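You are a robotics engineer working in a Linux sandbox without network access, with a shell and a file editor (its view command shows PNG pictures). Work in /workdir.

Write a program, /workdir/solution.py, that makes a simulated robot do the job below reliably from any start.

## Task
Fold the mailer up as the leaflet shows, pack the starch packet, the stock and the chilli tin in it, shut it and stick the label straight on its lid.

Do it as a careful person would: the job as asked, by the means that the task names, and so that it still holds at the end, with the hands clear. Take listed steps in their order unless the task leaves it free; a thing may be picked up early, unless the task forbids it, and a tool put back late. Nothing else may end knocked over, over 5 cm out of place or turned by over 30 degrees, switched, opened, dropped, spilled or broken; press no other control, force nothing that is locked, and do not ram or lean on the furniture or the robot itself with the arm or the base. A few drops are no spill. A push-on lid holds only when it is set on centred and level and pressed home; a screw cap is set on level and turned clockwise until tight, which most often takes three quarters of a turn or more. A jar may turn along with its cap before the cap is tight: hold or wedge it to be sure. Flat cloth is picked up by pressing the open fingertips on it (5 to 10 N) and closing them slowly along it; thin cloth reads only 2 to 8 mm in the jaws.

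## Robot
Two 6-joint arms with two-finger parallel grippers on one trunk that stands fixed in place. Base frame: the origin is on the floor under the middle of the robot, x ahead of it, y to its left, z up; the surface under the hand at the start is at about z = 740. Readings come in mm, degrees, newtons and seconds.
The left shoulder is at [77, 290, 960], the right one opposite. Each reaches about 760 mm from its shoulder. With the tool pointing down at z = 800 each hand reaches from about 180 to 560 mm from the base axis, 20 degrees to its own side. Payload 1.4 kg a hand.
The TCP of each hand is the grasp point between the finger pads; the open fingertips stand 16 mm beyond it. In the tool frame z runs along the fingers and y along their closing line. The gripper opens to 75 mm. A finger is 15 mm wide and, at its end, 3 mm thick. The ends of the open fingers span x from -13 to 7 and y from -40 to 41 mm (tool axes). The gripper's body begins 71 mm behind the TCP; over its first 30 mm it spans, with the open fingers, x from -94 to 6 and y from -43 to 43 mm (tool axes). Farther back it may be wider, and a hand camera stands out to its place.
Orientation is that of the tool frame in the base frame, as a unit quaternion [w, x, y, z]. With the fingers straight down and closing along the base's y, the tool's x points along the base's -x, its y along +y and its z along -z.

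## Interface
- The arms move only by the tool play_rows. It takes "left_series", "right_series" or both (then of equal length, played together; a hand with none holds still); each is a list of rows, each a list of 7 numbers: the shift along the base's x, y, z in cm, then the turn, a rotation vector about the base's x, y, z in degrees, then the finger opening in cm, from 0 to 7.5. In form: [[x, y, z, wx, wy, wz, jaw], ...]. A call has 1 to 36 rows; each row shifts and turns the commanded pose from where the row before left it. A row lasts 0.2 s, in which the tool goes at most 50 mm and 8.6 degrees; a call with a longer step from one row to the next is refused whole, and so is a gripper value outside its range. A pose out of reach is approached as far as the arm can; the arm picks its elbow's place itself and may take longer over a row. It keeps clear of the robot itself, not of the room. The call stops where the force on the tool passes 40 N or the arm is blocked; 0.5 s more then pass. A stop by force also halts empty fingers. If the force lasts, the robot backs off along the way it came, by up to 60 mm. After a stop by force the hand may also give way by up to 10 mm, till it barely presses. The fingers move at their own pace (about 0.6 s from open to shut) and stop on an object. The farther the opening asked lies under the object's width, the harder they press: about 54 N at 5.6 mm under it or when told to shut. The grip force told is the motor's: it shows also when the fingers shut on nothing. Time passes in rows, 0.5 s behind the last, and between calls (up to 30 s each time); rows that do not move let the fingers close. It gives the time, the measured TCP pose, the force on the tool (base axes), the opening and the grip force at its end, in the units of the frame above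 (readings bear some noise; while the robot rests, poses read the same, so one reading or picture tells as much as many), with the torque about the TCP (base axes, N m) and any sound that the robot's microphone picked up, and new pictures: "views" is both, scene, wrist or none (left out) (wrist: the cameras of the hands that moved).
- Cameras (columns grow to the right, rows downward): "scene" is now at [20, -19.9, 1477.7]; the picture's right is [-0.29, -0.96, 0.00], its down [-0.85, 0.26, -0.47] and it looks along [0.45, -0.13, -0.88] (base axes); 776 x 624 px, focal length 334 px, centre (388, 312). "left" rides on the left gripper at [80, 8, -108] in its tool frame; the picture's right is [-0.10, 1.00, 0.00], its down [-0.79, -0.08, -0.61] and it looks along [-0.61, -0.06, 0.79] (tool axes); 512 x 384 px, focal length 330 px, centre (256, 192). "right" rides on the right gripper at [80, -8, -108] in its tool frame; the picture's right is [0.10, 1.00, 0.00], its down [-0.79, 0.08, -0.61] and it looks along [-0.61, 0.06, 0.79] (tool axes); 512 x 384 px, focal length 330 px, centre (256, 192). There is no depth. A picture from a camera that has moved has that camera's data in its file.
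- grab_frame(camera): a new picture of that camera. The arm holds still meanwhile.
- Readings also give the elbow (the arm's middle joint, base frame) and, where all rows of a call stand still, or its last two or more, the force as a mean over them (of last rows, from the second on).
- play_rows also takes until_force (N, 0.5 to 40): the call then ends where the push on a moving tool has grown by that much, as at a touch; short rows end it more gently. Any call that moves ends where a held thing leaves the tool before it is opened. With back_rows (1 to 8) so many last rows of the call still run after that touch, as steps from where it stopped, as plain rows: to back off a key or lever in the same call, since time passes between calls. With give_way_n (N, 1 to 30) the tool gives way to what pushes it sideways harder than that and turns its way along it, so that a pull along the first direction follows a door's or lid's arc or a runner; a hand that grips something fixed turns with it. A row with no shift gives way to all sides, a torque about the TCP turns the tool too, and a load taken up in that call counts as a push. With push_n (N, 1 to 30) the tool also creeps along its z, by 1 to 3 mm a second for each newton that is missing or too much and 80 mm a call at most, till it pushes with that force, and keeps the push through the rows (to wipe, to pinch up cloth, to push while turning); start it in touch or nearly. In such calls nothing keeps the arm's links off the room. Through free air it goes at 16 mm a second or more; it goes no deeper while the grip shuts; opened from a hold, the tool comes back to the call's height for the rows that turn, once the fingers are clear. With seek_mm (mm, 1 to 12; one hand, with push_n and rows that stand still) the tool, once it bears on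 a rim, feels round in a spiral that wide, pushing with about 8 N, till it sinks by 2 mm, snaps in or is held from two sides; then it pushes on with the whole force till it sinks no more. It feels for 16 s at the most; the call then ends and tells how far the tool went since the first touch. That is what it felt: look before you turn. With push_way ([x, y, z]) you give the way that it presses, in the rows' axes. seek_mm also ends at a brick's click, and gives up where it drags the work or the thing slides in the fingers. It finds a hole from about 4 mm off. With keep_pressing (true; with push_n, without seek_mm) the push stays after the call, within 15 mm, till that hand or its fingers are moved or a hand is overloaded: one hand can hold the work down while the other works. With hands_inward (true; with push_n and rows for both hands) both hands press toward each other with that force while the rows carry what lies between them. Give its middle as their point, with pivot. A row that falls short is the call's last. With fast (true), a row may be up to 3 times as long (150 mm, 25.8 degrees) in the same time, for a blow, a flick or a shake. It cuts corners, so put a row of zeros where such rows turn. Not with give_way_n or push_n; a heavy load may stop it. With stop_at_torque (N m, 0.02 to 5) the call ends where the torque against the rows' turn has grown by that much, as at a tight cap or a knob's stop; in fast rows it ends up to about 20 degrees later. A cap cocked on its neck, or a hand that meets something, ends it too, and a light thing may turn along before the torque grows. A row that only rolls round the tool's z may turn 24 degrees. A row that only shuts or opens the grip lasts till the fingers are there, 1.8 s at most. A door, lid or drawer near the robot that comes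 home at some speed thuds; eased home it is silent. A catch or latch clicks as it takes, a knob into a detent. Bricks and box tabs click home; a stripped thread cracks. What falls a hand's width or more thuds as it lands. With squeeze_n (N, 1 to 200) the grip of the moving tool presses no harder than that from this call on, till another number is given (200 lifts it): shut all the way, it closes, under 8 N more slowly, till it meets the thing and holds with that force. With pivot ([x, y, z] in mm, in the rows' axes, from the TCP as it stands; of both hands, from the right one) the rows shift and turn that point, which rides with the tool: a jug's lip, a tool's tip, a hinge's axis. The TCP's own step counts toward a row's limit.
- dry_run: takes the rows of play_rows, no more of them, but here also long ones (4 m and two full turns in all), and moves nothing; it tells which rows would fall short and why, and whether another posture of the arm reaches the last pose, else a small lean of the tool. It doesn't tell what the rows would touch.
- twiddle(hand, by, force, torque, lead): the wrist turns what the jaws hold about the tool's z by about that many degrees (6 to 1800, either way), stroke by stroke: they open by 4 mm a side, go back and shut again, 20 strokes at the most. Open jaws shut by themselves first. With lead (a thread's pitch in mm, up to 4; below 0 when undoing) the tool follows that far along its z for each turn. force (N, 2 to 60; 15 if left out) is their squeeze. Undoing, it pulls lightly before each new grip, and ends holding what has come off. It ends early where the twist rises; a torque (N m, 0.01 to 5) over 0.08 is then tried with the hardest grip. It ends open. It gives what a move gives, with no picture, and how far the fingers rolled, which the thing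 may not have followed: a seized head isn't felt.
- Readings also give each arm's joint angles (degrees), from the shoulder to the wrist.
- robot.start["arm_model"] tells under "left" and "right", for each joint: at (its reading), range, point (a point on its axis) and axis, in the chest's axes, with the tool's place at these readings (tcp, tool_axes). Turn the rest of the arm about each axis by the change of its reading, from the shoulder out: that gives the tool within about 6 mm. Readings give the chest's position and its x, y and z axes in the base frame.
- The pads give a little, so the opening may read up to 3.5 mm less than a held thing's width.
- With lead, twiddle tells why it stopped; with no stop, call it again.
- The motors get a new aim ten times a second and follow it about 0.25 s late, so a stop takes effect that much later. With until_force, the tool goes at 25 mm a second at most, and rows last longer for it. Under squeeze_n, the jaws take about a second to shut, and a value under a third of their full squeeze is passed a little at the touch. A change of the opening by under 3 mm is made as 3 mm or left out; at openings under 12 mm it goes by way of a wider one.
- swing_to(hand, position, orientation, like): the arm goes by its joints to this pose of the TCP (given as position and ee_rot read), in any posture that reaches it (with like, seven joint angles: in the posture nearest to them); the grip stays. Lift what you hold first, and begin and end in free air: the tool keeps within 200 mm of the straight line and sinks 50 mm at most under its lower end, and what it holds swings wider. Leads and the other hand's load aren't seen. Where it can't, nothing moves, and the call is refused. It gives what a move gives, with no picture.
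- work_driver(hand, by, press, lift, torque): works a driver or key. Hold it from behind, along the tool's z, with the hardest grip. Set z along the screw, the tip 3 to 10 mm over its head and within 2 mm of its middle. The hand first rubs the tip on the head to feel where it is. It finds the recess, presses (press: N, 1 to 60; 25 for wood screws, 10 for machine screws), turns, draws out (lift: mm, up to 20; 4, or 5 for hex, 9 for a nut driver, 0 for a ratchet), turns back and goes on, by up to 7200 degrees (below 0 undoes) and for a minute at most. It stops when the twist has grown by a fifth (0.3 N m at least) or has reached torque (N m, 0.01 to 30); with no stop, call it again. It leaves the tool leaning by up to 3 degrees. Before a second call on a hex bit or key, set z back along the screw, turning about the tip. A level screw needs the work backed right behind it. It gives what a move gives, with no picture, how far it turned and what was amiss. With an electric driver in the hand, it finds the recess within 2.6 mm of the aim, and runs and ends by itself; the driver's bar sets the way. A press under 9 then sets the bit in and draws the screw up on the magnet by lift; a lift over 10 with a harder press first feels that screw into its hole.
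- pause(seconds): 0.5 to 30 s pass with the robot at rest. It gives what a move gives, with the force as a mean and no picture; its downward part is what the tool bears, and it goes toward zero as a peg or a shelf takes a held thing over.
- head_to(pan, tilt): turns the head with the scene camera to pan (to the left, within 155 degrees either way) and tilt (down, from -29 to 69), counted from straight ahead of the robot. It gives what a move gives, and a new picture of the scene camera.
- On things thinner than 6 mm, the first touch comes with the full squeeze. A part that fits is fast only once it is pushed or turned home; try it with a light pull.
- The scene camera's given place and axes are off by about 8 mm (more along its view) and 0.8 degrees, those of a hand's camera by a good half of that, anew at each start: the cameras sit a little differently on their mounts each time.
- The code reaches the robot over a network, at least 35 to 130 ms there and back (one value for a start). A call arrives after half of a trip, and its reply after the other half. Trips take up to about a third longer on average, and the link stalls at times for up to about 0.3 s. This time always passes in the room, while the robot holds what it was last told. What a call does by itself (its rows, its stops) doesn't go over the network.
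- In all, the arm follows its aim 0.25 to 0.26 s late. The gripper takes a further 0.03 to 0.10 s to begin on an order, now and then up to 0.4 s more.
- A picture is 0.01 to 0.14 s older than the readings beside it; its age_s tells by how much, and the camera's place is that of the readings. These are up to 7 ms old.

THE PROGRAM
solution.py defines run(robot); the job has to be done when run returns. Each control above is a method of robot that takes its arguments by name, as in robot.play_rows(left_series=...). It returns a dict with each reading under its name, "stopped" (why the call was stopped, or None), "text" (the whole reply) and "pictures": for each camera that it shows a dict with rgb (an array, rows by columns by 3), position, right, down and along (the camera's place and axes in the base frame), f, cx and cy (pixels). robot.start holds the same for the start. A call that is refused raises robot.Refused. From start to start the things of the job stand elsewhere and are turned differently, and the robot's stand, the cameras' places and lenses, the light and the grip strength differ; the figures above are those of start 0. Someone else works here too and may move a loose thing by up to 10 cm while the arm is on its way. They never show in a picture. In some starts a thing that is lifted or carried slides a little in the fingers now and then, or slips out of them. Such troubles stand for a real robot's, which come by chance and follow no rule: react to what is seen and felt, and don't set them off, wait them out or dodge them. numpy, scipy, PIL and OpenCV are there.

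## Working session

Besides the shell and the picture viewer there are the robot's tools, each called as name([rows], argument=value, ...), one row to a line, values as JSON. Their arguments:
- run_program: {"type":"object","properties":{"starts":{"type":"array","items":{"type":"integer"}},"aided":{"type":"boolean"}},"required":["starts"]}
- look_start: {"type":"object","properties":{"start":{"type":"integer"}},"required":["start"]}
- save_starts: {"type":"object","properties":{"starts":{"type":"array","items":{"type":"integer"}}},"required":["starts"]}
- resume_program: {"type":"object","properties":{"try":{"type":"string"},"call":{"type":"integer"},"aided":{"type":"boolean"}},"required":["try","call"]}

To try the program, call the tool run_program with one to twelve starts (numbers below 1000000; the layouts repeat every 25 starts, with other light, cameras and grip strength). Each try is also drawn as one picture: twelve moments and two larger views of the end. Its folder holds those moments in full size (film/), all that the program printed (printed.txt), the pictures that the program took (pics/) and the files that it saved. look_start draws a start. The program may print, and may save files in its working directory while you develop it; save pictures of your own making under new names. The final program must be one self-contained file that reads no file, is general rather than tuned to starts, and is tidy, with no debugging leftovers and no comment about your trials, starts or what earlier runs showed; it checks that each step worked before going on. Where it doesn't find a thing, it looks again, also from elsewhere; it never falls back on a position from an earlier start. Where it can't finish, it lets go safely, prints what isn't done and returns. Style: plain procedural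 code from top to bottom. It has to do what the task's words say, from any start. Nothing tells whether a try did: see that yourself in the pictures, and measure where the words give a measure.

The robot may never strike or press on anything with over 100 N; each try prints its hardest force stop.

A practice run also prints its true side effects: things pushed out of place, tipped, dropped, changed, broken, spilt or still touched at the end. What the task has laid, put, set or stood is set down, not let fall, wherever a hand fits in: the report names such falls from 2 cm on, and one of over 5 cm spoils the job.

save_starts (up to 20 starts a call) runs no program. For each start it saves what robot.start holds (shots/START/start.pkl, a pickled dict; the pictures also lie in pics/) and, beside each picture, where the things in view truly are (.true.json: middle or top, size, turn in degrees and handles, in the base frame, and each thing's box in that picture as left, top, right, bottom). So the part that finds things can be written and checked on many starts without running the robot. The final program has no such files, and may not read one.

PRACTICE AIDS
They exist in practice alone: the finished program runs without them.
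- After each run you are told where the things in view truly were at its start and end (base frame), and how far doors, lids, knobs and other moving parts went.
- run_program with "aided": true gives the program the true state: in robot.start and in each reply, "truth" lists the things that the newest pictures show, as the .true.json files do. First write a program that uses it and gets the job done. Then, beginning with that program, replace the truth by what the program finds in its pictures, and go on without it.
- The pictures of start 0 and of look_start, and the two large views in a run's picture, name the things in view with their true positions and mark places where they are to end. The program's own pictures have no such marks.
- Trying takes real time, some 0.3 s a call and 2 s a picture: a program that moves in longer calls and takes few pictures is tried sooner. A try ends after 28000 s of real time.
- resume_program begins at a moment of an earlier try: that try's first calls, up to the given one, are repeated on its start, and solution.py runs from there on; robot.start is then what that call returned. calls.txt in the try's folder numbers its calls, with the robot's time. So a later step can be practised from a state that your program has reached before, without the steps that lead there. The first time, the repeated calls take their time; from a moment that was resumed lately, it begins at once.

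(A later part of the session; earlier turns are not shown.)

```bash
cd /workdir && cat src/p4.py src/p5.py
```

```text
# ---------------------------------------------------------------- keeping track of the mailer

NUDGE = {HEAD: [1.5, 1.5, 2.5, 0.15, 0.15, 0.15], LEFT: [1.5, 1.5, 1.5, 0.45, 0.45, 0.45], RIGHT: [1.5, 1.5, 1.5, 0.45, 0.45, 0.45]}


def slot(panel):
    return HINGES + M['keys'].index(panel)


def angle(panel):
    return S['mailer'][slot(panel)]


def scan_crease(views, x, mean, spread, entry):
    """x with the best angle for one crease."""
    trials = [x + (value - x[entry]) * np.eye(len(x))[entry] for value in mean[entry] + np.arange(-2.5, 2.51, 6 / spread[entry]) * spread[entry]]
    return max(trials, key=lambda trial: agreement(views, trial, 'broad') - 0.5 * ((trial[entry] - mean[entry]) / spread[entry]) ** 2)


def fit_mailer(views, start, shift, expect):
    """Fits the mailer from a place that is right to about shift; expect gives (angle, spread) for the creases that moved."""
    mean = np.r_[start[:2], TABLE, 0, 0, start[5:VIEWS], np.zeros(6 * len(views))]
    spread = np.concatenate([[shift, shift, 0.5, 0.4, 0.4, shift / 3], np.full(VIEWS - HINGES, 2.5), *[NUDGE[view['camera']] for view in views]])
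    spread[HINGES] = 1e-3
    for panel, (value, width) in expect.items():
        mean[slot(panel)], spread[slot(panel)] = value, width
    x = best_fit(views, search(views, mean, np.minimum(spread, 20), 5000, 4), mean, spread)[0]
    for entry in HINGES + np.nonzero(spread[HINGES:VIEWS] > 9)[0]:
        x = scan_crease(views, x, mean, spread, entry)
    return refine(views, x, mean, spread, (2, 1.5, 1.2, 1))[0]


def observe(*outcomes, shift=6):
    """Finds the mailer in the newest pictures, in the one of these outcomes that fits best. Returns how far it has moved."""
    views, outcomes = [edge_view(view) for view in fresh_views()], outcomes or [{}]

    def best(starts, shift):
        return max((fit_mailer(views, start, shift, expect) for start in starts for expect in outcomes), key=lambda x: agreement(views, x))

    x = best([S['mailer']], shift)
    if supported_share(views, x) < 0.58:
        centre = np.r_[S['mailer'][:6], x[HINGES:VIEWS], np.zeros(6 * len(views))]
        x = best([x] + sweep_table(views, centre, (126, 126), np.arange(-36, 37, 3), 2), 6)
        require(supported_share(views, x) > 0.45, 'the mailer is not to be seen')
    moved = np.linalg.norm(x[:2] - S['mailer'][:2])
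    S['mailer'] = x[:VIEWS]
    return moved


def park(side):
    return pose(side, [-50, 215, 180], tool(0, 10, -90), 50)


def look(*outcomes, shift=6):
    """Takes the hands that do not hold the mailer up to where their cameras see it, and finds it."""
    move({side: rise(side) + [park(side)] for side in HANDS if side not in S['holds']}, free=True, views='both')
    return observe(*outcomes, shift=shift)


def find_blank():
    """Finds the flat blank in the head's picture."""
    for tilt in (60, 52, 66):
        S['reply'] = S['robot'].head_to(pan=0, tilt=tilt)
        view = fresh_views()[0]
        columns, rows = project(view, np.mgrid[320:600:8, -150:150:8, TABLE:TABLE + 1].reshape(3, -1).T).astype(int).T
        S['warm'][HEAD] = np.median(tones(view['rgb'])[1][rows, columns])
        views, spread = [edge_view(view)], np.r_[40, 40, 0.01, 0.01, 0.01, 8, np.full(VIEWS - HINGES, 0.01), ERROR_SPREAD[HEAD, 6:]]
        guesses = sweep_table(views, np.r_[380, 0, TABLE, np.zeros(VIEWS + 3)], (140, 270), np.arange(-80, 81, 2.5), 4)
        x = max((refine(views, guess, guess, spread)[0] for guess in guesses), key=lambda x: agreement(views, x))
        if supported_share(views, x) > 0.55:
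            S['mailer'] = x[:VIEWS]
            return view
    raise Trouble('the blank is not to be seen')


def calibrate(scene):
    """Shows the flat blank to each hand's camera from several sides to learn where the hands truly are."""
    sights, tips = [sight_blank(scene, ERROR_SPREAD[HEAD, 6:])], {side: [] for side in HANDS}
    frame = np.array([np.clip(S['mailer'][0], 360, 410), np.clip(S['mailer'][1], -110, 110), TABLE]), np.eye(3)
    stations = [([0, 140, 170], tool(0, 10)), ([-40, 130, 115], tool(80, 8, -90)), ([0, 160, 135], spin(0, -50) @ tool(0, 22)),
                ([0, 160, 130], tool(-90, 45, -90)), ([-50, 175, 105], tool(-90, 35)), ([-20, 175, 110], tool(0, 15, -60))]
    for count, (point, R) in enumerate(stations):
        move({side: [pose(side, point, R, 75, frame=frame)] for side in HANDS}, rest=1, free=True, views='wrist')
        for view in fresh_views():
            S['warm'].setdefault(view['camera'], np.percentile(tones(view['rgb'])[1], 70))
            sights.append(sight_blank(view, np.repeat([7, 2] if count else [13, 3], 3)))
            pixels = fingertips(view)
            if pixels is not None:
                tips[view['camera']].append((view, pixels))
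        sights = [sight for sight in sights if sight]
        solve_errors(sights, tips)
    return all(sum(sight['view']['camera'] == side for sight in sights) >= 4 for side in HANDS)


def map_room(scene):
    """Distance to the nearest other thing for each 4 mm cell of the table; below zero inside one."""
    scene['position'], scene['axes'] = true_camera(scene, S['errors'][HEAD])
    cells = np.moveaxis(np.mgrid[0:1000:4, -700:700:4, TABLE:TABLE + 1][..., 0], 0, -1)
    taken = cv2.remap(foreign_mask(scene['rgb'], S['warm'][HEAD]), project(scene, cells).astype(np.float32), None, cv2.INTER_NEAREST)
    taken[:76] = 0
    S['room'] = 4 * (cv2.distanceTransform(1 - taken, cv2.DIST_L2, 5) - cv2.distanceTransform(taken, cv2.DIST_L2, 5))


def roomy_place(x, y, yaws, rear=320, wide=270):
    """The place (x, y, yaw) near (x, y) where the mailer, reaching so far to the rear and the sides, is clear of other things."""
    places = np.stack(np.meshgrid(np.arange(320, 460, 5), np.arange(-200, 201, 5), yaws), -1).reshape(-1, 3)
    u, v = np.clip(M['points'][M['cut']][::3, :2], [-wide, -wide], [rear, wide]).T
    c, s = cos_sin(places[:, 2:])
    rows, columns = (places[:, :1] + c * u - s * v) / 4, (places[:, 1:2] + s * u + c * v + 700) / 4
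    clear = S['room'][rows.astype(int), columns.astype(int)].min(1)
    cost = 40 * np.maximum(0, 20 - clear) ** 2 + (places[:, 0] - x) ** 2 + 0.6 * (places[:, 1] - y) ** 2 + 25 * places[:, 2] ** 2
    return places[cost.argmin()].astype(float)


def survey():
    table = np.array([0, 0, TABLE]), np.eye(3)
    move({side: rise(side, 230) + [pose(side, [290, 420, 250], tool(0, 10), 75, frame=table)] for side in HANDS}, free=True)
    S['errors'][:] = 0
    scene = find_blank()
    require(calibrate(scene), "the hands' cameras do not find the blank")
    require(look() < 6, 'the blank has been moved')
    map_room(scene)


# ---------------------------------------------------------------- grips

def unit(vector):
    return vector / (np.linalg.norm(vector) + 1e-9)


def hold(side, force):
    """Presses the mailer to the table where this hand has it."""
    S['holds'] = {side: pressing(S['aim'][side], force)}
    move({side: [S['holds'][side]]}, 5)


def hold_down(side, u, v, R, jaw, force=20):
    """Holds the card to the table with both fingertips."""
    move({side: rise(side) + [pose(side, [u, v, 130], R, jaw), pose(side, [u, v, 25], R, jaw)]}, free=True)
    move({side: [pose(side, [u, v, 3], R, jaw)]}, 5)
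    hold(side, force)


def holds_card(side):
    return 0.8 < opening(side) < 12


def pinch(side, aim, far=70):
    move({side: [backed(aim, far, 36), backed(aim, 45, 36)]}, free=True)
    move({side: [backed(aim, 0, 36)] + [backed(aim, 0, 0)] * 4}, 12, squeeze_n=200)
    require(holds_card(side), 'the fingers missed the card')


def let_go(side, jaw=36, far=80):
    aim = S['aim'][side]
    S['holds'].pop(side, None)
    move({side: [backed(aim, 0)] * 2 + [backed(aim, 0, jaw)] * 3 + [backed(aim, far, jaw)]}, 20)


def place_of(x):
    return x[[0, 1, 5]]


def frame_at(place):
    return np.array([*place[:2], TABLE]), spin(2, place[2])


def carry(hands, goal):
    """Takes the mailer, held by these hands, to a place (x, y, yaw) on the table."""
    (origin, axes), start = mailer_frame(), place_of(S['mailer'])

    def aim_at(side, share, height):
        p, R = S['aim'][side][:2]
        there, turned = frame_at(start + share * (goal - start))
        return there + turned @ axes.T @ (p - origin) + height * UP, turned @ axes.T @ R, 0, NO_PUSH

    move({side: [aim_at(side, *stage) for stage in ((0, 3), (0.33, 3), (0.67, 3), (1, 3), (1, 0))] for side in hands}, 10)
    S['mailer'][[0, 1, 5]] = goal


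def flap_aim(side, hinge, out, yaw, finger, jaw, a, r, lean, inward=0, along=0):
    """A finger behind a flap at angle a, r from its level crease, pushing toward the crease and along the arc."""
    c, s = cos_sin(a)
    radial, tangent = c * np.array([*out, 0]) + s * UP, c * UP - s * np.array([*out, 0])
    R = tool(yaw, lean, np.degrees(np.arctan2(-out[1], -out[0])))
    return pose(side, np.array([*hinge, 1.5]) + r * radial, R, jaw, finger, along * tangent - inward * radial)


def fold(side, aim_at, angles, force):
    """Pushes a stiff flap through the angles, and harder where the finger lags."""
    extra = 0
    for first, last in zip(angles, angles[1:]):
        for stroke in (np.linspace(first, last, 4)[1:], [last] * 3):
            move({side: [aim_at(a, force(a) + extra) for a in stroke]}, 8)
            lag = -tip_error(side) @ unit(S['aim'][side][3])
            extra = np.clip(extra + 0.17 * lag, -2.5, 4)
            if lag < 9:
                break


# ---------------------------------------------------------------- front and back walls, ears

def drag_blank(goal):
    """One stroke of both hands, lightly pressed on the flat blank, toward the goal."""
    start = place_of(S['mailer'])
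    share = min(1, 28 / (abs(goal[2] - start[2]) + 1e-6))
    places = [start] + [roomy_place(*(start + part * (goal - start))[:2], [start[2] + part * (goal[2] - start[2])]) for part in (share / 2, share)]
    places = np.array(places[:2] + [goal if share == 1 else places[2]])
    places[:, 2] -= places[1, 2]
    spots = {side: [pose(side, [0, 105, 3], tool(0, 15, -60), 50, 1, frame=frame_at(place)) for place in places] for side in HANDS}
    move({side: [raised(spots[side][0], 100), raised(spots[side][0], 20)] for side in HANDS}, free=True)
    move({side: [spots[side][0], pressing(spots[side][0], 4)] for side in HANDS}, 6)
    for stage in (1, 2):
        pulls = {side: 3.5 * unit(spots[side][stage][0] - spots[side][stage - 1][0]) for side in HANDS}
        move({side: [(*spot[:3], pulls[side] - 4 * UP) for spot in spots[side][stage - 1:stage + 1]] for side in HANDS}, 6, rest=1)
    for _ in range(2):
        lags = {side: -tip_error(side) * [1, 1, 0] for side in HANDS}
        if max(map(np.linalg.norm, lags.values())) > 5:
            move({side: [(*spots[side][2][:3], S['aim'][side][3] + 0.15 * lags[side])] for side in HANDS}, 6, rest=2)
    S['mailer'][[0, 1, 5]] = *places[2, :2], start[2] + share * (goal[2] - start[2])
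    ends = {side: (spots[side][2][0] + tip_error(side), *spots[side][2][1:]) for side in HANDS}
    move({side: [ends[side], raised(ends[side], 110)] for side in HANDS}, 25, free=True, views='both')
    observe(shift=15)


def align_blank():
    goal, last = roomy_place(400, 0, np.arange(-12, 13, 3)), np.inf
    for _ in range(8):
        miss = np.linalg.norm((place_of(S['mailer']) - goal) * [1, 1, 3])
        if miss < 20 or (miss < 70 and miss > last - 10):
            break
        last = miss
        drag_blank(goal)
    require(abs(S['mailer'][5]) < 25, 'the blank does not slide into place')


def back_ear_aim(side, wall, lean):
    c, s = cos_sin(wall)
    return pose(side, [61.5 + 40 * c - 25 * s, 110, 1.5 + 40 * s + 25 * c], tool(0, lean), 0)


def fold_back_ear(side):
    """Lifts a back ear's edge with a finger pad and folds it flat over, so that it springs back to upright."""
    ear, low = ('back ear', side), (15, 19, 11)[S['tries'] % 3]

    def aim(a, r, lean, inward=0, along=0):
        return flap_aim(side, (92, 110), (0, 1), 0, 1, 50, a, r, lean, inward, along)

    if angle(('back ear', -side)) > 70:
        pinch(-side, back_ear_aim(-side, 0, 0))
        hold(-side, 15)
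    else:
        hold_down(-side, 70, 70, tool(0, 15), 75)
    move({side: [raised(aim(0, 68, low), 110), raised(aim(0, 68, low), 22)]}, free=True)
    move({side: [aim(0, 68, low, 0, -3)] * 2}, 4)
    move({side: [aim(0, 55, low, 0, -3), aim(0, 55, low, 7, -2)]}, 4)
    move({side: [aim(0, 55, low, 7, 1)] + [aim(a, r, lean, inward, 2) for a, r, lean, inward in
                 ((10, 55, low, 7), (20, 55, low, 7), (30, 55, 20, 6), (40, 54, 30, 5), (50, 52, 45, 3), (55, 42, 50, 1))]}, 4)
    move({side: [aim(a, 39, 50, 0, 2) for a in (70, 90, 110, 130, 150, 170)]}, 7, rest=1)
    move({side: [aim(a, 39, 50) for a in (170, 140, 110, 80, 60)] + [aim(45, 84, 40)]}, 14)
    let_go(-side, max(36, opening(-side)))
    look({ear: (88, 8)}, {ear: (25, 20)})
    require(angle(ear) > 75, 'a back ear does not fold')


def tilt_back_wall(side, by):
    move({side: [swung(S['aim'][side], [61.5, 0, 1.5], [0, -a, 0], 2) for a in np.linspace(0, by, 7)]}, 8)


def raise_back_wall():
    """Hand over hand by its ears; on the way the hands set the blank straight."""
    pinch(LEFT, back_ear_aim(LEFT, 0, 0))
    tilt_back_wall(LEFT, 48)
    pinch(RIGHT, back_ear_aim(RIGHT, 48, 0))
    carry(HANDS, roomy_place(405, 0, np.arange(-6, 7, 3), rear=295))
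    let_go(LEFT)
    tilt_back_wall(RIGHT, 47)
    tilt_back_wall(RIGHT, -47)
    let_go(RIGHT)
    look({'back': (35, 12), 'lid': (-1, 3), ('back ear', LEFT): (90, 4), ('back ear', RIGHT): (90, 4)})
    require(angle('back') > 22, 'the back wall does not stay up')


def raise_front_wall():
    """Tips the blank back to get a finger under the front wall, and folds that over until it springs back to upright."""
    side = LEFT if S['mailer'][1] > -30 else RIGHT

    def aim(a, along=0, r=50, jaw=60):
        return flap_aim(side, (-61.5, 90), (-1, 0), -90, -1, jaw, a, r, np.interp(a, [45, 100, 140, 170], [43, 50, 50, 35]), 0, along)

    def under(u, z, lean):
        return pose(side, [u, 90, z], tool(-90, lean), 60, -1)

    def outcome(wall, width, ears):
        return {'front': (wall, width), 'back': (angle('back') - 3, 4), ('front ear', LEFT): (ears, 10), ('front ear', RIGHT): (ears, 10)}

    def holder(u, tilt=0, force=0):
        return pose(-side, [61.5, 58, 0] + spin(1, tilt) @ [u - 61.5, 0, 3], tool(0, 5), 44, 0, -force * UP)

    pinch(-side, back_ear_aim(-side, angle('back'), 35))
    tilt_back_wall(-side, -22)
    move({side: [under(-145, 125, 15), under(-140, 65, 28)]}, free=True)
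    move({side: [under(-115, 32, 38), aim(42)]}, 12)
    tilt_back_wall(-side, 6)
    let_go(-side)
    move({-side: rise(-side) + [raised(holder(-20, 40), 50), holder(-20, 40)]}, free=True)
    move({-side: [holder(-20, 30), holder(-20, 18, 1)]}, 6)
    shares = np.linspace(0, 1, 11)[1:]
    move({-side: [holder(-20, 18 * (1 - share), 1 + 13 * share) for share in shares], side: [aim(42, 4.5 * share) for share in shares]}, 10)
    hold(-side, 20)
    fold(side, aim, [42, 52, 66], lambda a: 5.5)
    move({side: [aim(55, 3)] + [aim(46, 1, 50, jaw) for jaw in (60, 45, 30, 15, 0, 0, 0)]}, 16, squeeze_n=200)
    require(holds_card(side), 'the finger missed the front wall')
    move({-side: [holder(-20), raised(holder(-20), 20), raised(holder(23), 20)]}, 12)
    move({-side: [holder(23)]}, 5)
    hold(-side, 23)
    move({side: [aim(46, 1, 50, jaw) for jaw in (15, 30, 45, 60)]})
    fold(side, aim, [46, 65, 85, 105, 125, 140], lambda a: np.interp(a, [46, 65, 140], [3, 6, 8]))
    hold(-side, 10)
    fold(side, aim, [140, 150, 160, 170], lambda a: 8 + (a - 140) * 0.37)
    move({side: [aim(a, (a - 90) * 0.08) for a in (150, 130, 110, 90)] + [aim(70, 0, 58), aim(60, 0, 105)], -side: [holder(23, 0, 20)]}, 10)
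    look(outcome(90, 7, -38), outcome(55, 12, -5), outcome(10, 12, 0))
    require(angle('front') > 72, 'the front wall does not stay up')


def fold_front_ear(side):
    """Sweeps a front ear into the jaws and rolls it in against the wall, so that it springs back to point at the lid."""
    ear = 'front ear', side

    def aim(wall, a, e, jaw=0, lean=8, height=42):
        """The outer finger at angle a round the ear's crease, the jaws turned to take an ear at angle e."""
        R = spin(1, wall - 90)
        return pose(side, [-61.5, 110, 1.5] + R @ spin(2, -a) @ [-1.5 * (jaw > 0), 39, height], R @ spin(2, -e) @ tool(90, lean, -90), jaw, 1)

    if -side not in S['holds']:
        hold_down(-side, -25, 182, tool(0, 5), 46)
    wall, now = angle('front'), angle(ear)
    first = next(e for e in np.arange(now, 90, 2) if min(leeway(side, aim(wall, now - 30, e, 66, -10)), leeway(side, aim(wall, e, e))) > 3)
    above = aim(wall, now - 30, first, 66, -10)
    move({side: rise(side, 150) + [aim(wall, now - 30, max(first, 50), 66, 0, 150), raised(above, 70), raised(above, 45)]}, free=True)
    move({side: [above, aim(wall, (now - 30 + first) / 2, first, 66, -10), aim(87, first, first, 66, 0)]
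          + [aim(85, first, first, jaw) for jaw in (50, 35, 20, 8, 0, 0, 0)]}, 11, squeeze_n=200)
    require(holds_card(side), 'the fingers missed a front ear')
    move({side: [aim(83, e, e) for e in np.linspace(first, 168, 12)]}, 10, rest=8)
    move({side: [aim(84, e, e) for e in (140, 120, 100, 86)]}, 12)
    let_go(side, 36, 70)
    look({ear: (85, 8), 'front': (87, 4)}, {ear: (10, 25), 'front': (87, 5)})
    require(angle(ear) > 72, 'a front ear does not stay in')
```

```bash
cd /workdir && cat src/p6.py src/p9.py src/dev.py src/build.py src/o.sh src/m.py
```

```text
# ---------------------------------------------------------------- side walls

def hold_back_wall():
    """The right hand stands the back wall upright by its ear; the left one hands it over."""
    pinch(LEFT, back_ear_aim(LEFT, angle('back'), 15), 65)
    tilt_back_wall(LEFT, 54 - angle('back'))
    S['holds'].clear()
    move({RIGHT: rise(RIGHT)})
    pinch(RIGHT, back_ear_aim(RIGHT, 54, 6), 65)
    carry(HANDS, roomy_place(420, 0, np.arange(-6, 7, 3), rear=215))
    let_go(LEFT)
    move({LEFT: rise(LEFT, 170) + [park(LEFT)]})
    tilt_back_wall(RIGHT, 39)
    hold(RIGHT, 15)
    look({'back': (90, 4), 'lid': (-1, 2)})
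    require(holds_card(RIGHT) and angle('back') > 70, 'the back wall does not come upright')


def lid_frame(lean=None):
    """The mailer's frame, turned about the lid's crease by as much as the lid leans forward from upright."""
    (origin, axes), (c, s) = mailer_frame(), cos_sin(angle('back'))
    R = axes @ spin(1, 90 - angle('back') - angle('lid') if lean is None else -lean)
    return origin + axes @ [61.5 + 73 * c, 0, 1.5 + 73 * s] - R @ [61.5, 0, 74.5], R


def ease_lid():
    """Pushes the lid back a little, so that the inner walls pass its wings."""
    def aim(u, force=0):
        return pose(LEFT, [u, -5, 238], tool(0, 66, -20), 0, 0, [force, 0, 0], lid_frame(0))

    move({LEFT: [pose(LEFT, [-20, 150, 238], tool(0, 45), 0), aim(20)]}, free=True)
    move({LEFT: [aim(55), aim(80, 2), aim(128, 2), aim(128, 2), aim(70)]}, 10)
    move({LEFT: [aim(20), pose(LEFT, [-20, 150, 238], tool(0, 45), 0)]})
    look({'lid': (-11, 6), 'back': (90, 2)}, shift=8)


def hold_side_wall(side):
    def aim(z, jaw):
        return pose(side, [-10, 109.5, z], tool(0, 22), jaw)

    move({side: rise(side, 170) + [aim(170, 44), aim(110, 44)]}, free=True)
    move({side: [aim(40, 44)] + [aim(40, 0)] * 4}, 15, squeeze_n=200)
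    require(6 < opening(side) < 16, 'the fingers missed a side wall')
    hold(side, 12)


def fork(side, v, z, lean, jaw, push=NO_PUSH):
    """Open jaws leaning in from the side, the inner fingertip at (v, z)."""
    return pose(side, [20, v, z], spin(0, -lean) @ tool(0, 36), jaw, -1, push)


def side_wall_aim(side, tilt, outer, inner, lean, jaw, force, r=52, gap=2):
    """The fork behind the inner wall; inner is that wall's angle to the base, and the box is tilted on its far edge."""
    point = np.array([0, 226, 1.5]) + spin(0, outer) @ [0, 73, 0] + spin(0, (outer + inner) / 2) @ [0, 7, 0] + spin(0, inner) @ [0, r, -gap]
    _, v, z = spin(0, tilt) @ point
    return fork(side, v - 113, z, lean, jaw, force * spin(0, inner + tilt)[:, 2])


def roll_side_wall(side):
    """The holding hand tilts the box, the other gets under the side panel and rolls it up, over and down inside."""
    held = S['holds'][-side]

    def tilted(tilt):
        return swung(held, [0, -side * 113, 0], [side * tilt, 0, 0], 15)

    def aims(*stages):
        return [side_wall_aim(side, 0, *stage) for stage in stages]

    move({-side: [tilted(tilt) for tilt in (0, 10, 20, 30)]}, 8)
    move({side: [fork(side, 290, 210, 40, 64), fork(side, 285, 150, 60, 64)]}, free=True)
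    stages = np.array([(30, 0, 0, 60, 64, 0, 40, 30), (30, 8, 14, 60, 64, 0.5, 36, 2), (15, 30, 46, 58, 64, 1, 33, 2), (0, 55, 73, 55, 64, 1, 30, 2)])
    move({side: [side_wall_aim(side, *stages[0])]}, 15)
    stages = np.concatenate([np.linspace(a, b, 7)[1:] for a, b in zip(stages, stages[1:])])
    move({side: [side_wall_aim(side, *stage) for stage in stages], -side: [tilted(stage[0]) for stage in stages]}, 20, rest=1)
    move({side: aims((72, 92, 55, 64, 1.5, 28), (88, 112, 55, 64, 3, 28))}, 8)
    move({side: aims((90, 135, 52, 64, 4, 28), (90, 155, 38, 62, 4, 30), (90, 180, 14, 60, 4, 38))}, 6)
    move({side: aims((90, 200, 0, 56, 3.5, 45), (90, 220, 0, 48, 3, 50), (90, 240, 0, 35, 3), (90, 250, 0, 28, 2))}, 3)


def latch_side_wall(side):
    """The palm flattens the wall's top, the jaws bring the tabs over their slots, and the palm presses them home."""
    def aim(jaw, down, z=13):
        return pose(side, [26, 109 - max(0, jaw - 17) / 2, z], tool(0, 40), jaw, 0, [down / 12, 0, -down])

    move({side: [aim(28, 0, 24), aim(28, 0)]}, 4)
    for down in (23, 25, 26, 26):
        if S['clicks'] < 2:
            move({side: [aim(28, down)]}, 12, rest=4, contact=PALM)
            move({side: [aim(22, 0, 16)] + [aim(0, 0, 16)] * 6}, 20, contact=PALM, squeeze_n=30)
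            move({side: [aim(0, down)] * 4 + [aim(15, down)] * 3}, 12, contact=PALM, squeeze_n=6)
    move({side: [aim(16, 0, 16)]}, 15, contact=PALM)
    let_go(side, 40, 70)


def fold_side_wall(side):
    S['clicks'] = 0
    if side == LEFT and angle('lid') > -5:
        ease_lid()
    roll_side_wall(side)
    latch_side_wall(side)
    move({side: rise(side, 170)})
    look({('outer', side): (90, 3), ('top', side): (90, 3), ('inner', side): (90, 3), ('front ear', side): (90, 1), ('outer', -side): (10, 8) if side == LEFT else (90, 2)},
         {('outer', side): (40, 20), ('top', side): (30, 25), ('inner', side): (40, 25)})
    require(S['clicks'] and angle(('outer', side)) > 80, 'a side wall does not lock')
    if side == RIGHT:
        carry([LEFT], roomy_place(368, 0, [0], rear=80, wide=135))
    let_go(-side, 40)
    move({-side: rise(-side, 170)})
    look({'back': (88, 10), 'front': (89, 4)})
    require(angle('back') > 80, 'the back wall falls back')


# ---------------------------------------------------------------- the job

STEPS = [('find the blank', survey),
         ('lay the blank straight', align_blank),
         ('fold the left back ear', lambda: fold_back_ear(LEFT)),
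         ('fold the right back ear', lambda: fold_back_ear(RIGHT)),
         ('raise the back wall', raise_back_wall),
         ('raise the front wall', raise_front_wall),
         ('fold the first front ear', lambda: fold_front_ear(next(iter(S['holds'])))),
         ('fold the second front ear', lambda: fold_front_ear(next(iter(S['holds'])))),
         ('stand the back wall upright', hold_back_wall),
         ('fold the left side wall', lambda: fold_side_wall(LEFT)),
         ('hold the left side wall', lambda: hold_side_wall(LEFT)),
         ('fold the right side wall', lambda: fold_side_wall(RIGHT))]


def attempt(name, step):
    for S['tries'] in range(6):
        try:
            return step()
        except Trouble as t:
            if S['tries'] == 5 or 'back ear does not' not in str(t):
                raise


def begin(robot):
    S.update(robot=robot, reply=robot.start, command={}, aim={}, lead={}, warm={}, holds={}, clicks=0, errors=np.zeros((3, 12)),
             mailer=np.zeros(VIEWS), random=np.random.default_rng(0))
    for side in HANDS:
        rebase(side, opening(side))


def run(robot):
    begin(robot)
    for name, step in STEPS:
        attempt(name, step)


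# ======== dev harness
import os, sys, pickle, copy, glob, builtins, traceback, time
cv2.setNumThreads(1)
np.set_printoptions(precision=1, suppress=True, linewidth=220)
H=dict(n=0,log=[],truth={},seen=[],gauge=None,last={})
TN={'front':'front wall','back':'back wall','lid':'lid','tuck':'tuck flap','outer':'outer wall','top':'wall top','inner':'inner wall','wing':'lid wing'}
def tname(k): return 'mailer '+(TN[k] if isinstance(k,str) else NAME[k[1]]+' '+TN.get(k[0],k[0])) if k!='base' else None
def short(k): return {'front':'FW','back':'BW','lid':'LID','tuck':'TK'}[k] if isinstance(k,str) else NAME[k[1]][0].upper()+{'front ear':'FE','back ear':'BE','outer':'O','top':'T','inner':'I','wing':'W'}[k[0]]
def dbg(*a):
    with open('dbg.txt','a') as f: builtins.print(*a,file=f)
def snap(): return {k:(v if k=='room' else copy.deepcopy(v)) for k,v in S.items() if k not in('robot','reply')}
def to_gauge(p,yaw):
    t,e=H['gauge']; d=spin(2,e[2]-t[2])@[p[0]-t[0],p[1]-t[1],0]; return np.array([e[0]+d[0],e[1]+d[1],yaw+e[2]-t[2]])
def true_place():
    m=H['truth']['mailer']; return to_gauge(m['centre'],m['yaw']+90)
def true_angles(): return {k:H['truth'][tname(k)]['now'] for k in M['keys'][1:] if tname(k) in H['truth']}
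def status():
    s=''
    if not S['mailer'][0]: return s
    o,A=frame_at(true_place()) if H['gauge'] is not None else mailer_frame()
    for side in HANDS:
        p,R=measured(side); n=NAME[side]; t=A.T@(p+R@TIP-o); e=A.T@tip_error(side)
        q=f"{n[0].upper()}{t.round().astype(int)}e{e.round().astype(int)}F{np.round(S['reply'][n+'_wrist_force']).astype(int)}w{opening(side):.{int(opening(side)<9)}f} "
        if side not in H['last'] or np.abs(np.r_[t,opening(side)]-H['last'][side]).max()>2.5 or n+'_series' in H['args']: s+=q; H['last'][side]=np.r_[t,opening(side)]
    if H['gauge'] is not None:
        m=H['truth']['mailer']; s+=f"M{(true_place()-place_of(S['mailer'])).round().astype(int)}"+(f"t{m['tilt']} " if m['tilt'] else ' ')
        for k,v in true_angles().items():
            if abs(v-H['last'].get(k,0))>(0.4 if k[0] in('top','inner','outer') and v>50 else 2.5): s+=f"{short(k)}={v:.0f} "; H['last'][k]=v
    return ' '.join(s.replace('[ ','[').split()).replace('[ ','[')
class Wrap:
    def __init__(s,r): s.r=r; s.start=r.start; s.Refused=r.Refused
    def __getattr__(s,n):
        f=getattr(s.r,n)
        def g(**k):
            fr=[x for x in traceback.extract_stack()[:-1] if x.name not in('move','<lambda>','run','g','attempt')]; where='/'.join(x.name for x in fr[-2:] if x.filename==fr[-1].filename)+f':{fr[-1].lineno}'
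            if n=='play_rows' and k.get('views')=='none' and any(w in where for w in CFG.get('pics',())): k['views']=CFG.get('pic_kind','wrist')
            r=f(**k); H['n']+=1; H['args']=k
            for t in r.get('truth',[]): H['truth'][t['name']]=t
            H['seen']=[t['name'] for t in r.get('truth',[])]
            H['log'].append({'n':H['n'],'r':dict(r),'call':n,'where':where,'aim':copy.deepcopy(S['aim'])}); S['reply']=r
            dbg(f"#{H['n']} {where} {status()}")
            if r.get('stopped'): dbg("   STOPPED",r['stopped'])
            for key in r:
                if key not in('stopped','text','time','truth','pictures') and not key.startswith(('left_','right_','chest','head','stop')) and 'joints allow' not in key: dbg("   >>",key,r[key])
            return r
        return g
marks=[]
def mark(name): marks.append(dict(step=name,time=S['reply']['time'],S=snap(),H=copy.deepcopy({k:H[k] for k in('n','truth','gauge')})))
real_move=move
def move(*a,**k):
    if not marks or marks[-1]['time']!=S['reply']['time']: mark(marks[-1]['step'] if marks else '')
    return real_move(*a,**k)
real_observe=observe
def observe(*a,**k):
    before=snap(); t0=time.process_time(); q=real_observe(*a,**k); e=H['log'][-1]; e['observe']=dict(S=before,a=a,k=k,x=S['mailer'].copy())
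    qq=supported_share([edge_view(v) for v in fresh_views()],np.r_[S['mailer'],np.zeros(6*len(fresh_views()))])
    if H['gauge'] is None: dbg(f'   see q={qq:.2f}',place_of(S['mailer'])); return q
    d=place_of(S['mailer'])-true_place(); T=true_angles(); bad={k:angle(k)-v for k,v in T.items() if abs(angle(k)-v)>5 and tname(k) in H['seen']}
    e['observe'].update(place=true_place(),angles={k:v for k,v in T.items() if tname(k) in H['seen']},tilt=H['truth']['mailer']['tilt'])
    wrong=(np.abs(d)>[6,6,2.5]).any() or any(abs(v)>12 for v in bad.values())
    dbg(f"   {'VISION BAD' if wrong else 'see'} q={qq:.2f} at {place_of(S['mailer']).round()} err{d} "+' '.join(f'{short(k)}{v:+.0f}' for k,v in bad.items())+f' {time.process_time()-t0:.1f}s')
    if wrong and CFG.get('override',True):
        S['mailer'][[0,1,5]]=true_place()
        for k in bad: S['mailer'][slot(k)]=T[k]
    return q
def run(robot):
    w=Wrap(robot); begin(w); first=0
    for t in robot.start.get('truth',[]): H['truth'][t['name']]=t
    if robot.start['time']>0:
        start=os.getcwd().split('_start')[-1]; found=None
        for f in sorted(glob.glob(f'/workdir/runs/*_start{start}/marks.pkl'),reverse=True):
            found=found or next((m for m in pickle.load(open(f,'rb'))[::-1] if abs(m['time']-robot.start['time'])<.06),None)
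        S.update(found['S']); H.update(found['H']); first=([n for n,*_ in STEPS]+['end']).index(CFG.get('first',found['step'])); w.start=robot.start
        for k,v in found['S'].items(): S[k]=v
    result='DONE'
    try:
        if 'pre' in CFG: name='pre'; dbg('=== pre'); exec(CFG['pre'])
        for name,step in STEPS[first:]:
            mark(name)
            if name==CFG.get('until'): break
            dbg(f"=== {name}: call {H['n']} t={S['reply']['time']}"); attempt(name,step) if 'attempt' in globals() else step()
            if name=='find the blank' and 'mailer' in H['truth']:
                m=H['truth']['mailer']; H['gauge']=np.array([*m['centre'][:2],m['yaw']+90]),place_of(S['mailer']); dbg('   gauge',H['gauge'][1]-H['gauge'][0],S['errors'][1],S['errors'][2])
    except Exception as e:
        result=f'FAILED {name}: {e!r}'; dbg(traceback.format_exc() if not isinstance(e,Trouble) else '')
        try: w.play_rows(left_series=[[0]*6+[S['aim'][1][2]/10]],right_series=[[0]*6+[S['aim'][-1][2]/10]],views='both')
        except Exception: pass
    finally:
        dbg('RESULT',result); print(result)
        pickle.dump({'log':H['log'],'gauge':H['gauge'],'S':snap()},open('log.pkl','wb')); pickle.dump(marks,open('marks.pkl','wb'))
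import sys,glob
s=''.join(open(f).read() for f in sorted(glob.glob('/workdir/src/p[0-9]*.py')))
if sys.argv[1:]!=['final']: s+=open('/workdir/src/dev.py').read()+'CFG=dict('+','.join(sys.argv[1:])+')\n'
open('/workdir/solution.py','w').write(s); compile(s,'solution.py','exec'); print(len(s.splitlines()),'lines')
#!/bin/bash
# o.sh RUN [start] [from-step pattern] : summary or detail
cd /workdir/runs; r=${1:-$(ls | tail -1 | cut -c1-3)}
if [ -z "$2" ]; then for d in ${r}_*; do echo "## $d $(grep RESULT $d/dbg.txt | cut -c1-170)"; grep -E "${G:-STOPPED|BAD|>>|Error}" $d/dbg.txt | grep -v 'heard' | cut -c1-${W:-150} | head -${N:-6}; done
else sed -n "/=== .*${3}/,\$p" ${r}_start$2/dbg.txt | cut -c1-${W:-200} | head -${N:-70}; fi
"""m.py RUN_START calls cams [cols] [scale]: montage of logged pictures"""
import sys; sys.path.insert(0,'/workdir/src')
from off import *
ims=[]; a=sys.argv; sc=float(a[5]) if len(a)>5 else .6
for run in a[1].split(','):
  L=load(run)['log'] if isinstance(load(run),dict) else load(run)
  sel=[l for l in L if l['r'].get('pictures')]
  if a[2][0]=='-': sel=sel[int(a[2]):]
  elif ':' in a[2]: lo,hi=map(int,a[2].split(':')); sel=[l for l in sel if lo<=l['n']<=hi]
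  else: sel=[l for l in sel if str(l['n']) in a[2].split(',')]
  for l in sel:
    for k,p in l['r']['pictures'].items():
        if k[0] not in a[3]: continue
        im=p['rgb']
        if k=='scene':
            v=dict(position=np.array(p['position']),axes=np.array([p['right'],p['down'],p['along']]).T,f=p['f'],centre=np.array([p['cx'],p['cy']])); c=project(v,np.array([420.,0,790])).astype(int); w=int(p['f']*.55); h=w*3//4
            im=im[max(0,c[1]-h):c[1]+h,max(0,c[0]-w):c[0]+w]
        else: im=im[::-1,::-1]
        im=cv2.resize(im,(int(512*sc),int(384*sc)),interpolation=cv2.INTER_AREA if k!='scene' else cv2.INTER_CUBIC); im=(255*(im/255.)**.8).astype(np.uint8)
        cv2.putText(im,f"{run.split('start')[-1]} #{l['n']}{k[0]}",(2,12),0,.45,(255,255,0),1); ims.append(im)
write(grid(ims,int(a[4]) if len(a)>4 else 5))
```

```bash
cd /workdir && ls && ls runs | tail -12
```

```text
dev
pics
runs
shots
solution.py
src
start0
063_start7
064_start7
065_start7
066_start7
067_start0
067_start12
067_start14
067_start17
067_start21
067_start3
067_start5
067_start9
```

View /workdir/start0/pics/000_scene.png

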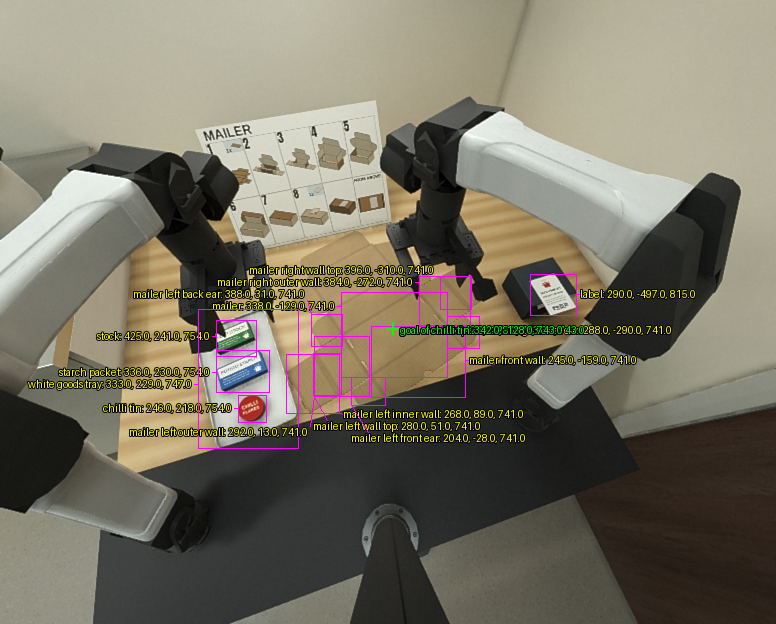

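```bash
cd /workdir && src/o.sh 067; for s in 3 17; do N=45 W=170 src/o.sh 067 $s "left side wall"; done
```

```text
## 067_start0 RESULT FAILED raise the front wall: Trouble('a pose is out of reach')
   >> left hand out of reach, approached as far as the arm can row 16 (row 16: the arm would meet the robot's body; short by 5.0 mm and 1.0 degrees)
## 067_start12 RESULT FAILED fold the left side wall: Trouble('a side wall does not lock')
   VISION BAD q=0.62 at [368.  83.   1.] err[ 0.1 -0.9 -0.4] FW-49 RFE+38 2.3s
   VISION BAD q=0.71 at [368.  81.   1.] err[ 0.4 -2.  -0.3] LFE+38 1.6s
   VISION BAD q=0.63 at [386.  37.   3.] err[ 2.1 -1.1 -0.3] RO-17 1.7s
## 067_start14 RESULT FAILED fold the left side wall: Trouble('stopped in row 9 (right hand): the arm was blocked; the commanded pose is now the measured one')
   VISION BAD q=0.67 at [384.  31.  -3.] err[-2.4 -0.2 -0.6] FW-23 RFE+39 2.3s
   VISION BAD q=0.73 at [386.  31.  -3.] err[-0.3 -0.9 -0.7] LFE+36 1.4s
   STOPPED stopped in row 9 (right hand): the arm was blocked; the commanded pose is now the measured one
## 067_start17 RESULT FAILED raise the front wall: Trouble('the front wall does not stay up')
## 067_start21 RESULT FAILED fold the left side wall: Trouble('a side wall does not lock')
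## 067_start3 RESULT FAILED raise the front wall: Trouble('stopped in row 10 (right hand): the force on the tool passed its limit at 40 N (the readings are from after the stop); the co
   STOPPED stopped in row 10 (right hand): the force on the tool passed its limit at 40 N (the readings are from after the stop); the commanded pose i
## 067_start5 RESULT FAILED lay the blank straight: Trouble('a pose is out of reach')
   >> left hand out of reach, approached as far as the arm can row 1 (row 1: joint 6 at its end (1 is at the shoulder); short by 28.0 mm and 5.0 degre
## 067_start9 RESULT FAILED fold the left side wall: Trouble('stopped in row 7 (right hand): the arm was blocked; the commanded pose is now the measured one')
   VISION BAD q=0.63 at [402.  10.  -2.] err[-1.6  0.8  0.6] FW-24 LFE+37 RFE+39 2.4s
   VISION BAD q=0.70 at [474.  24. -26.] err[0.6 1.3 0.1] RBE+24 3.8s
   STOPPED stopped in row 7 (right hand): the arm was blocked; the commanded pose is now the measured one
```

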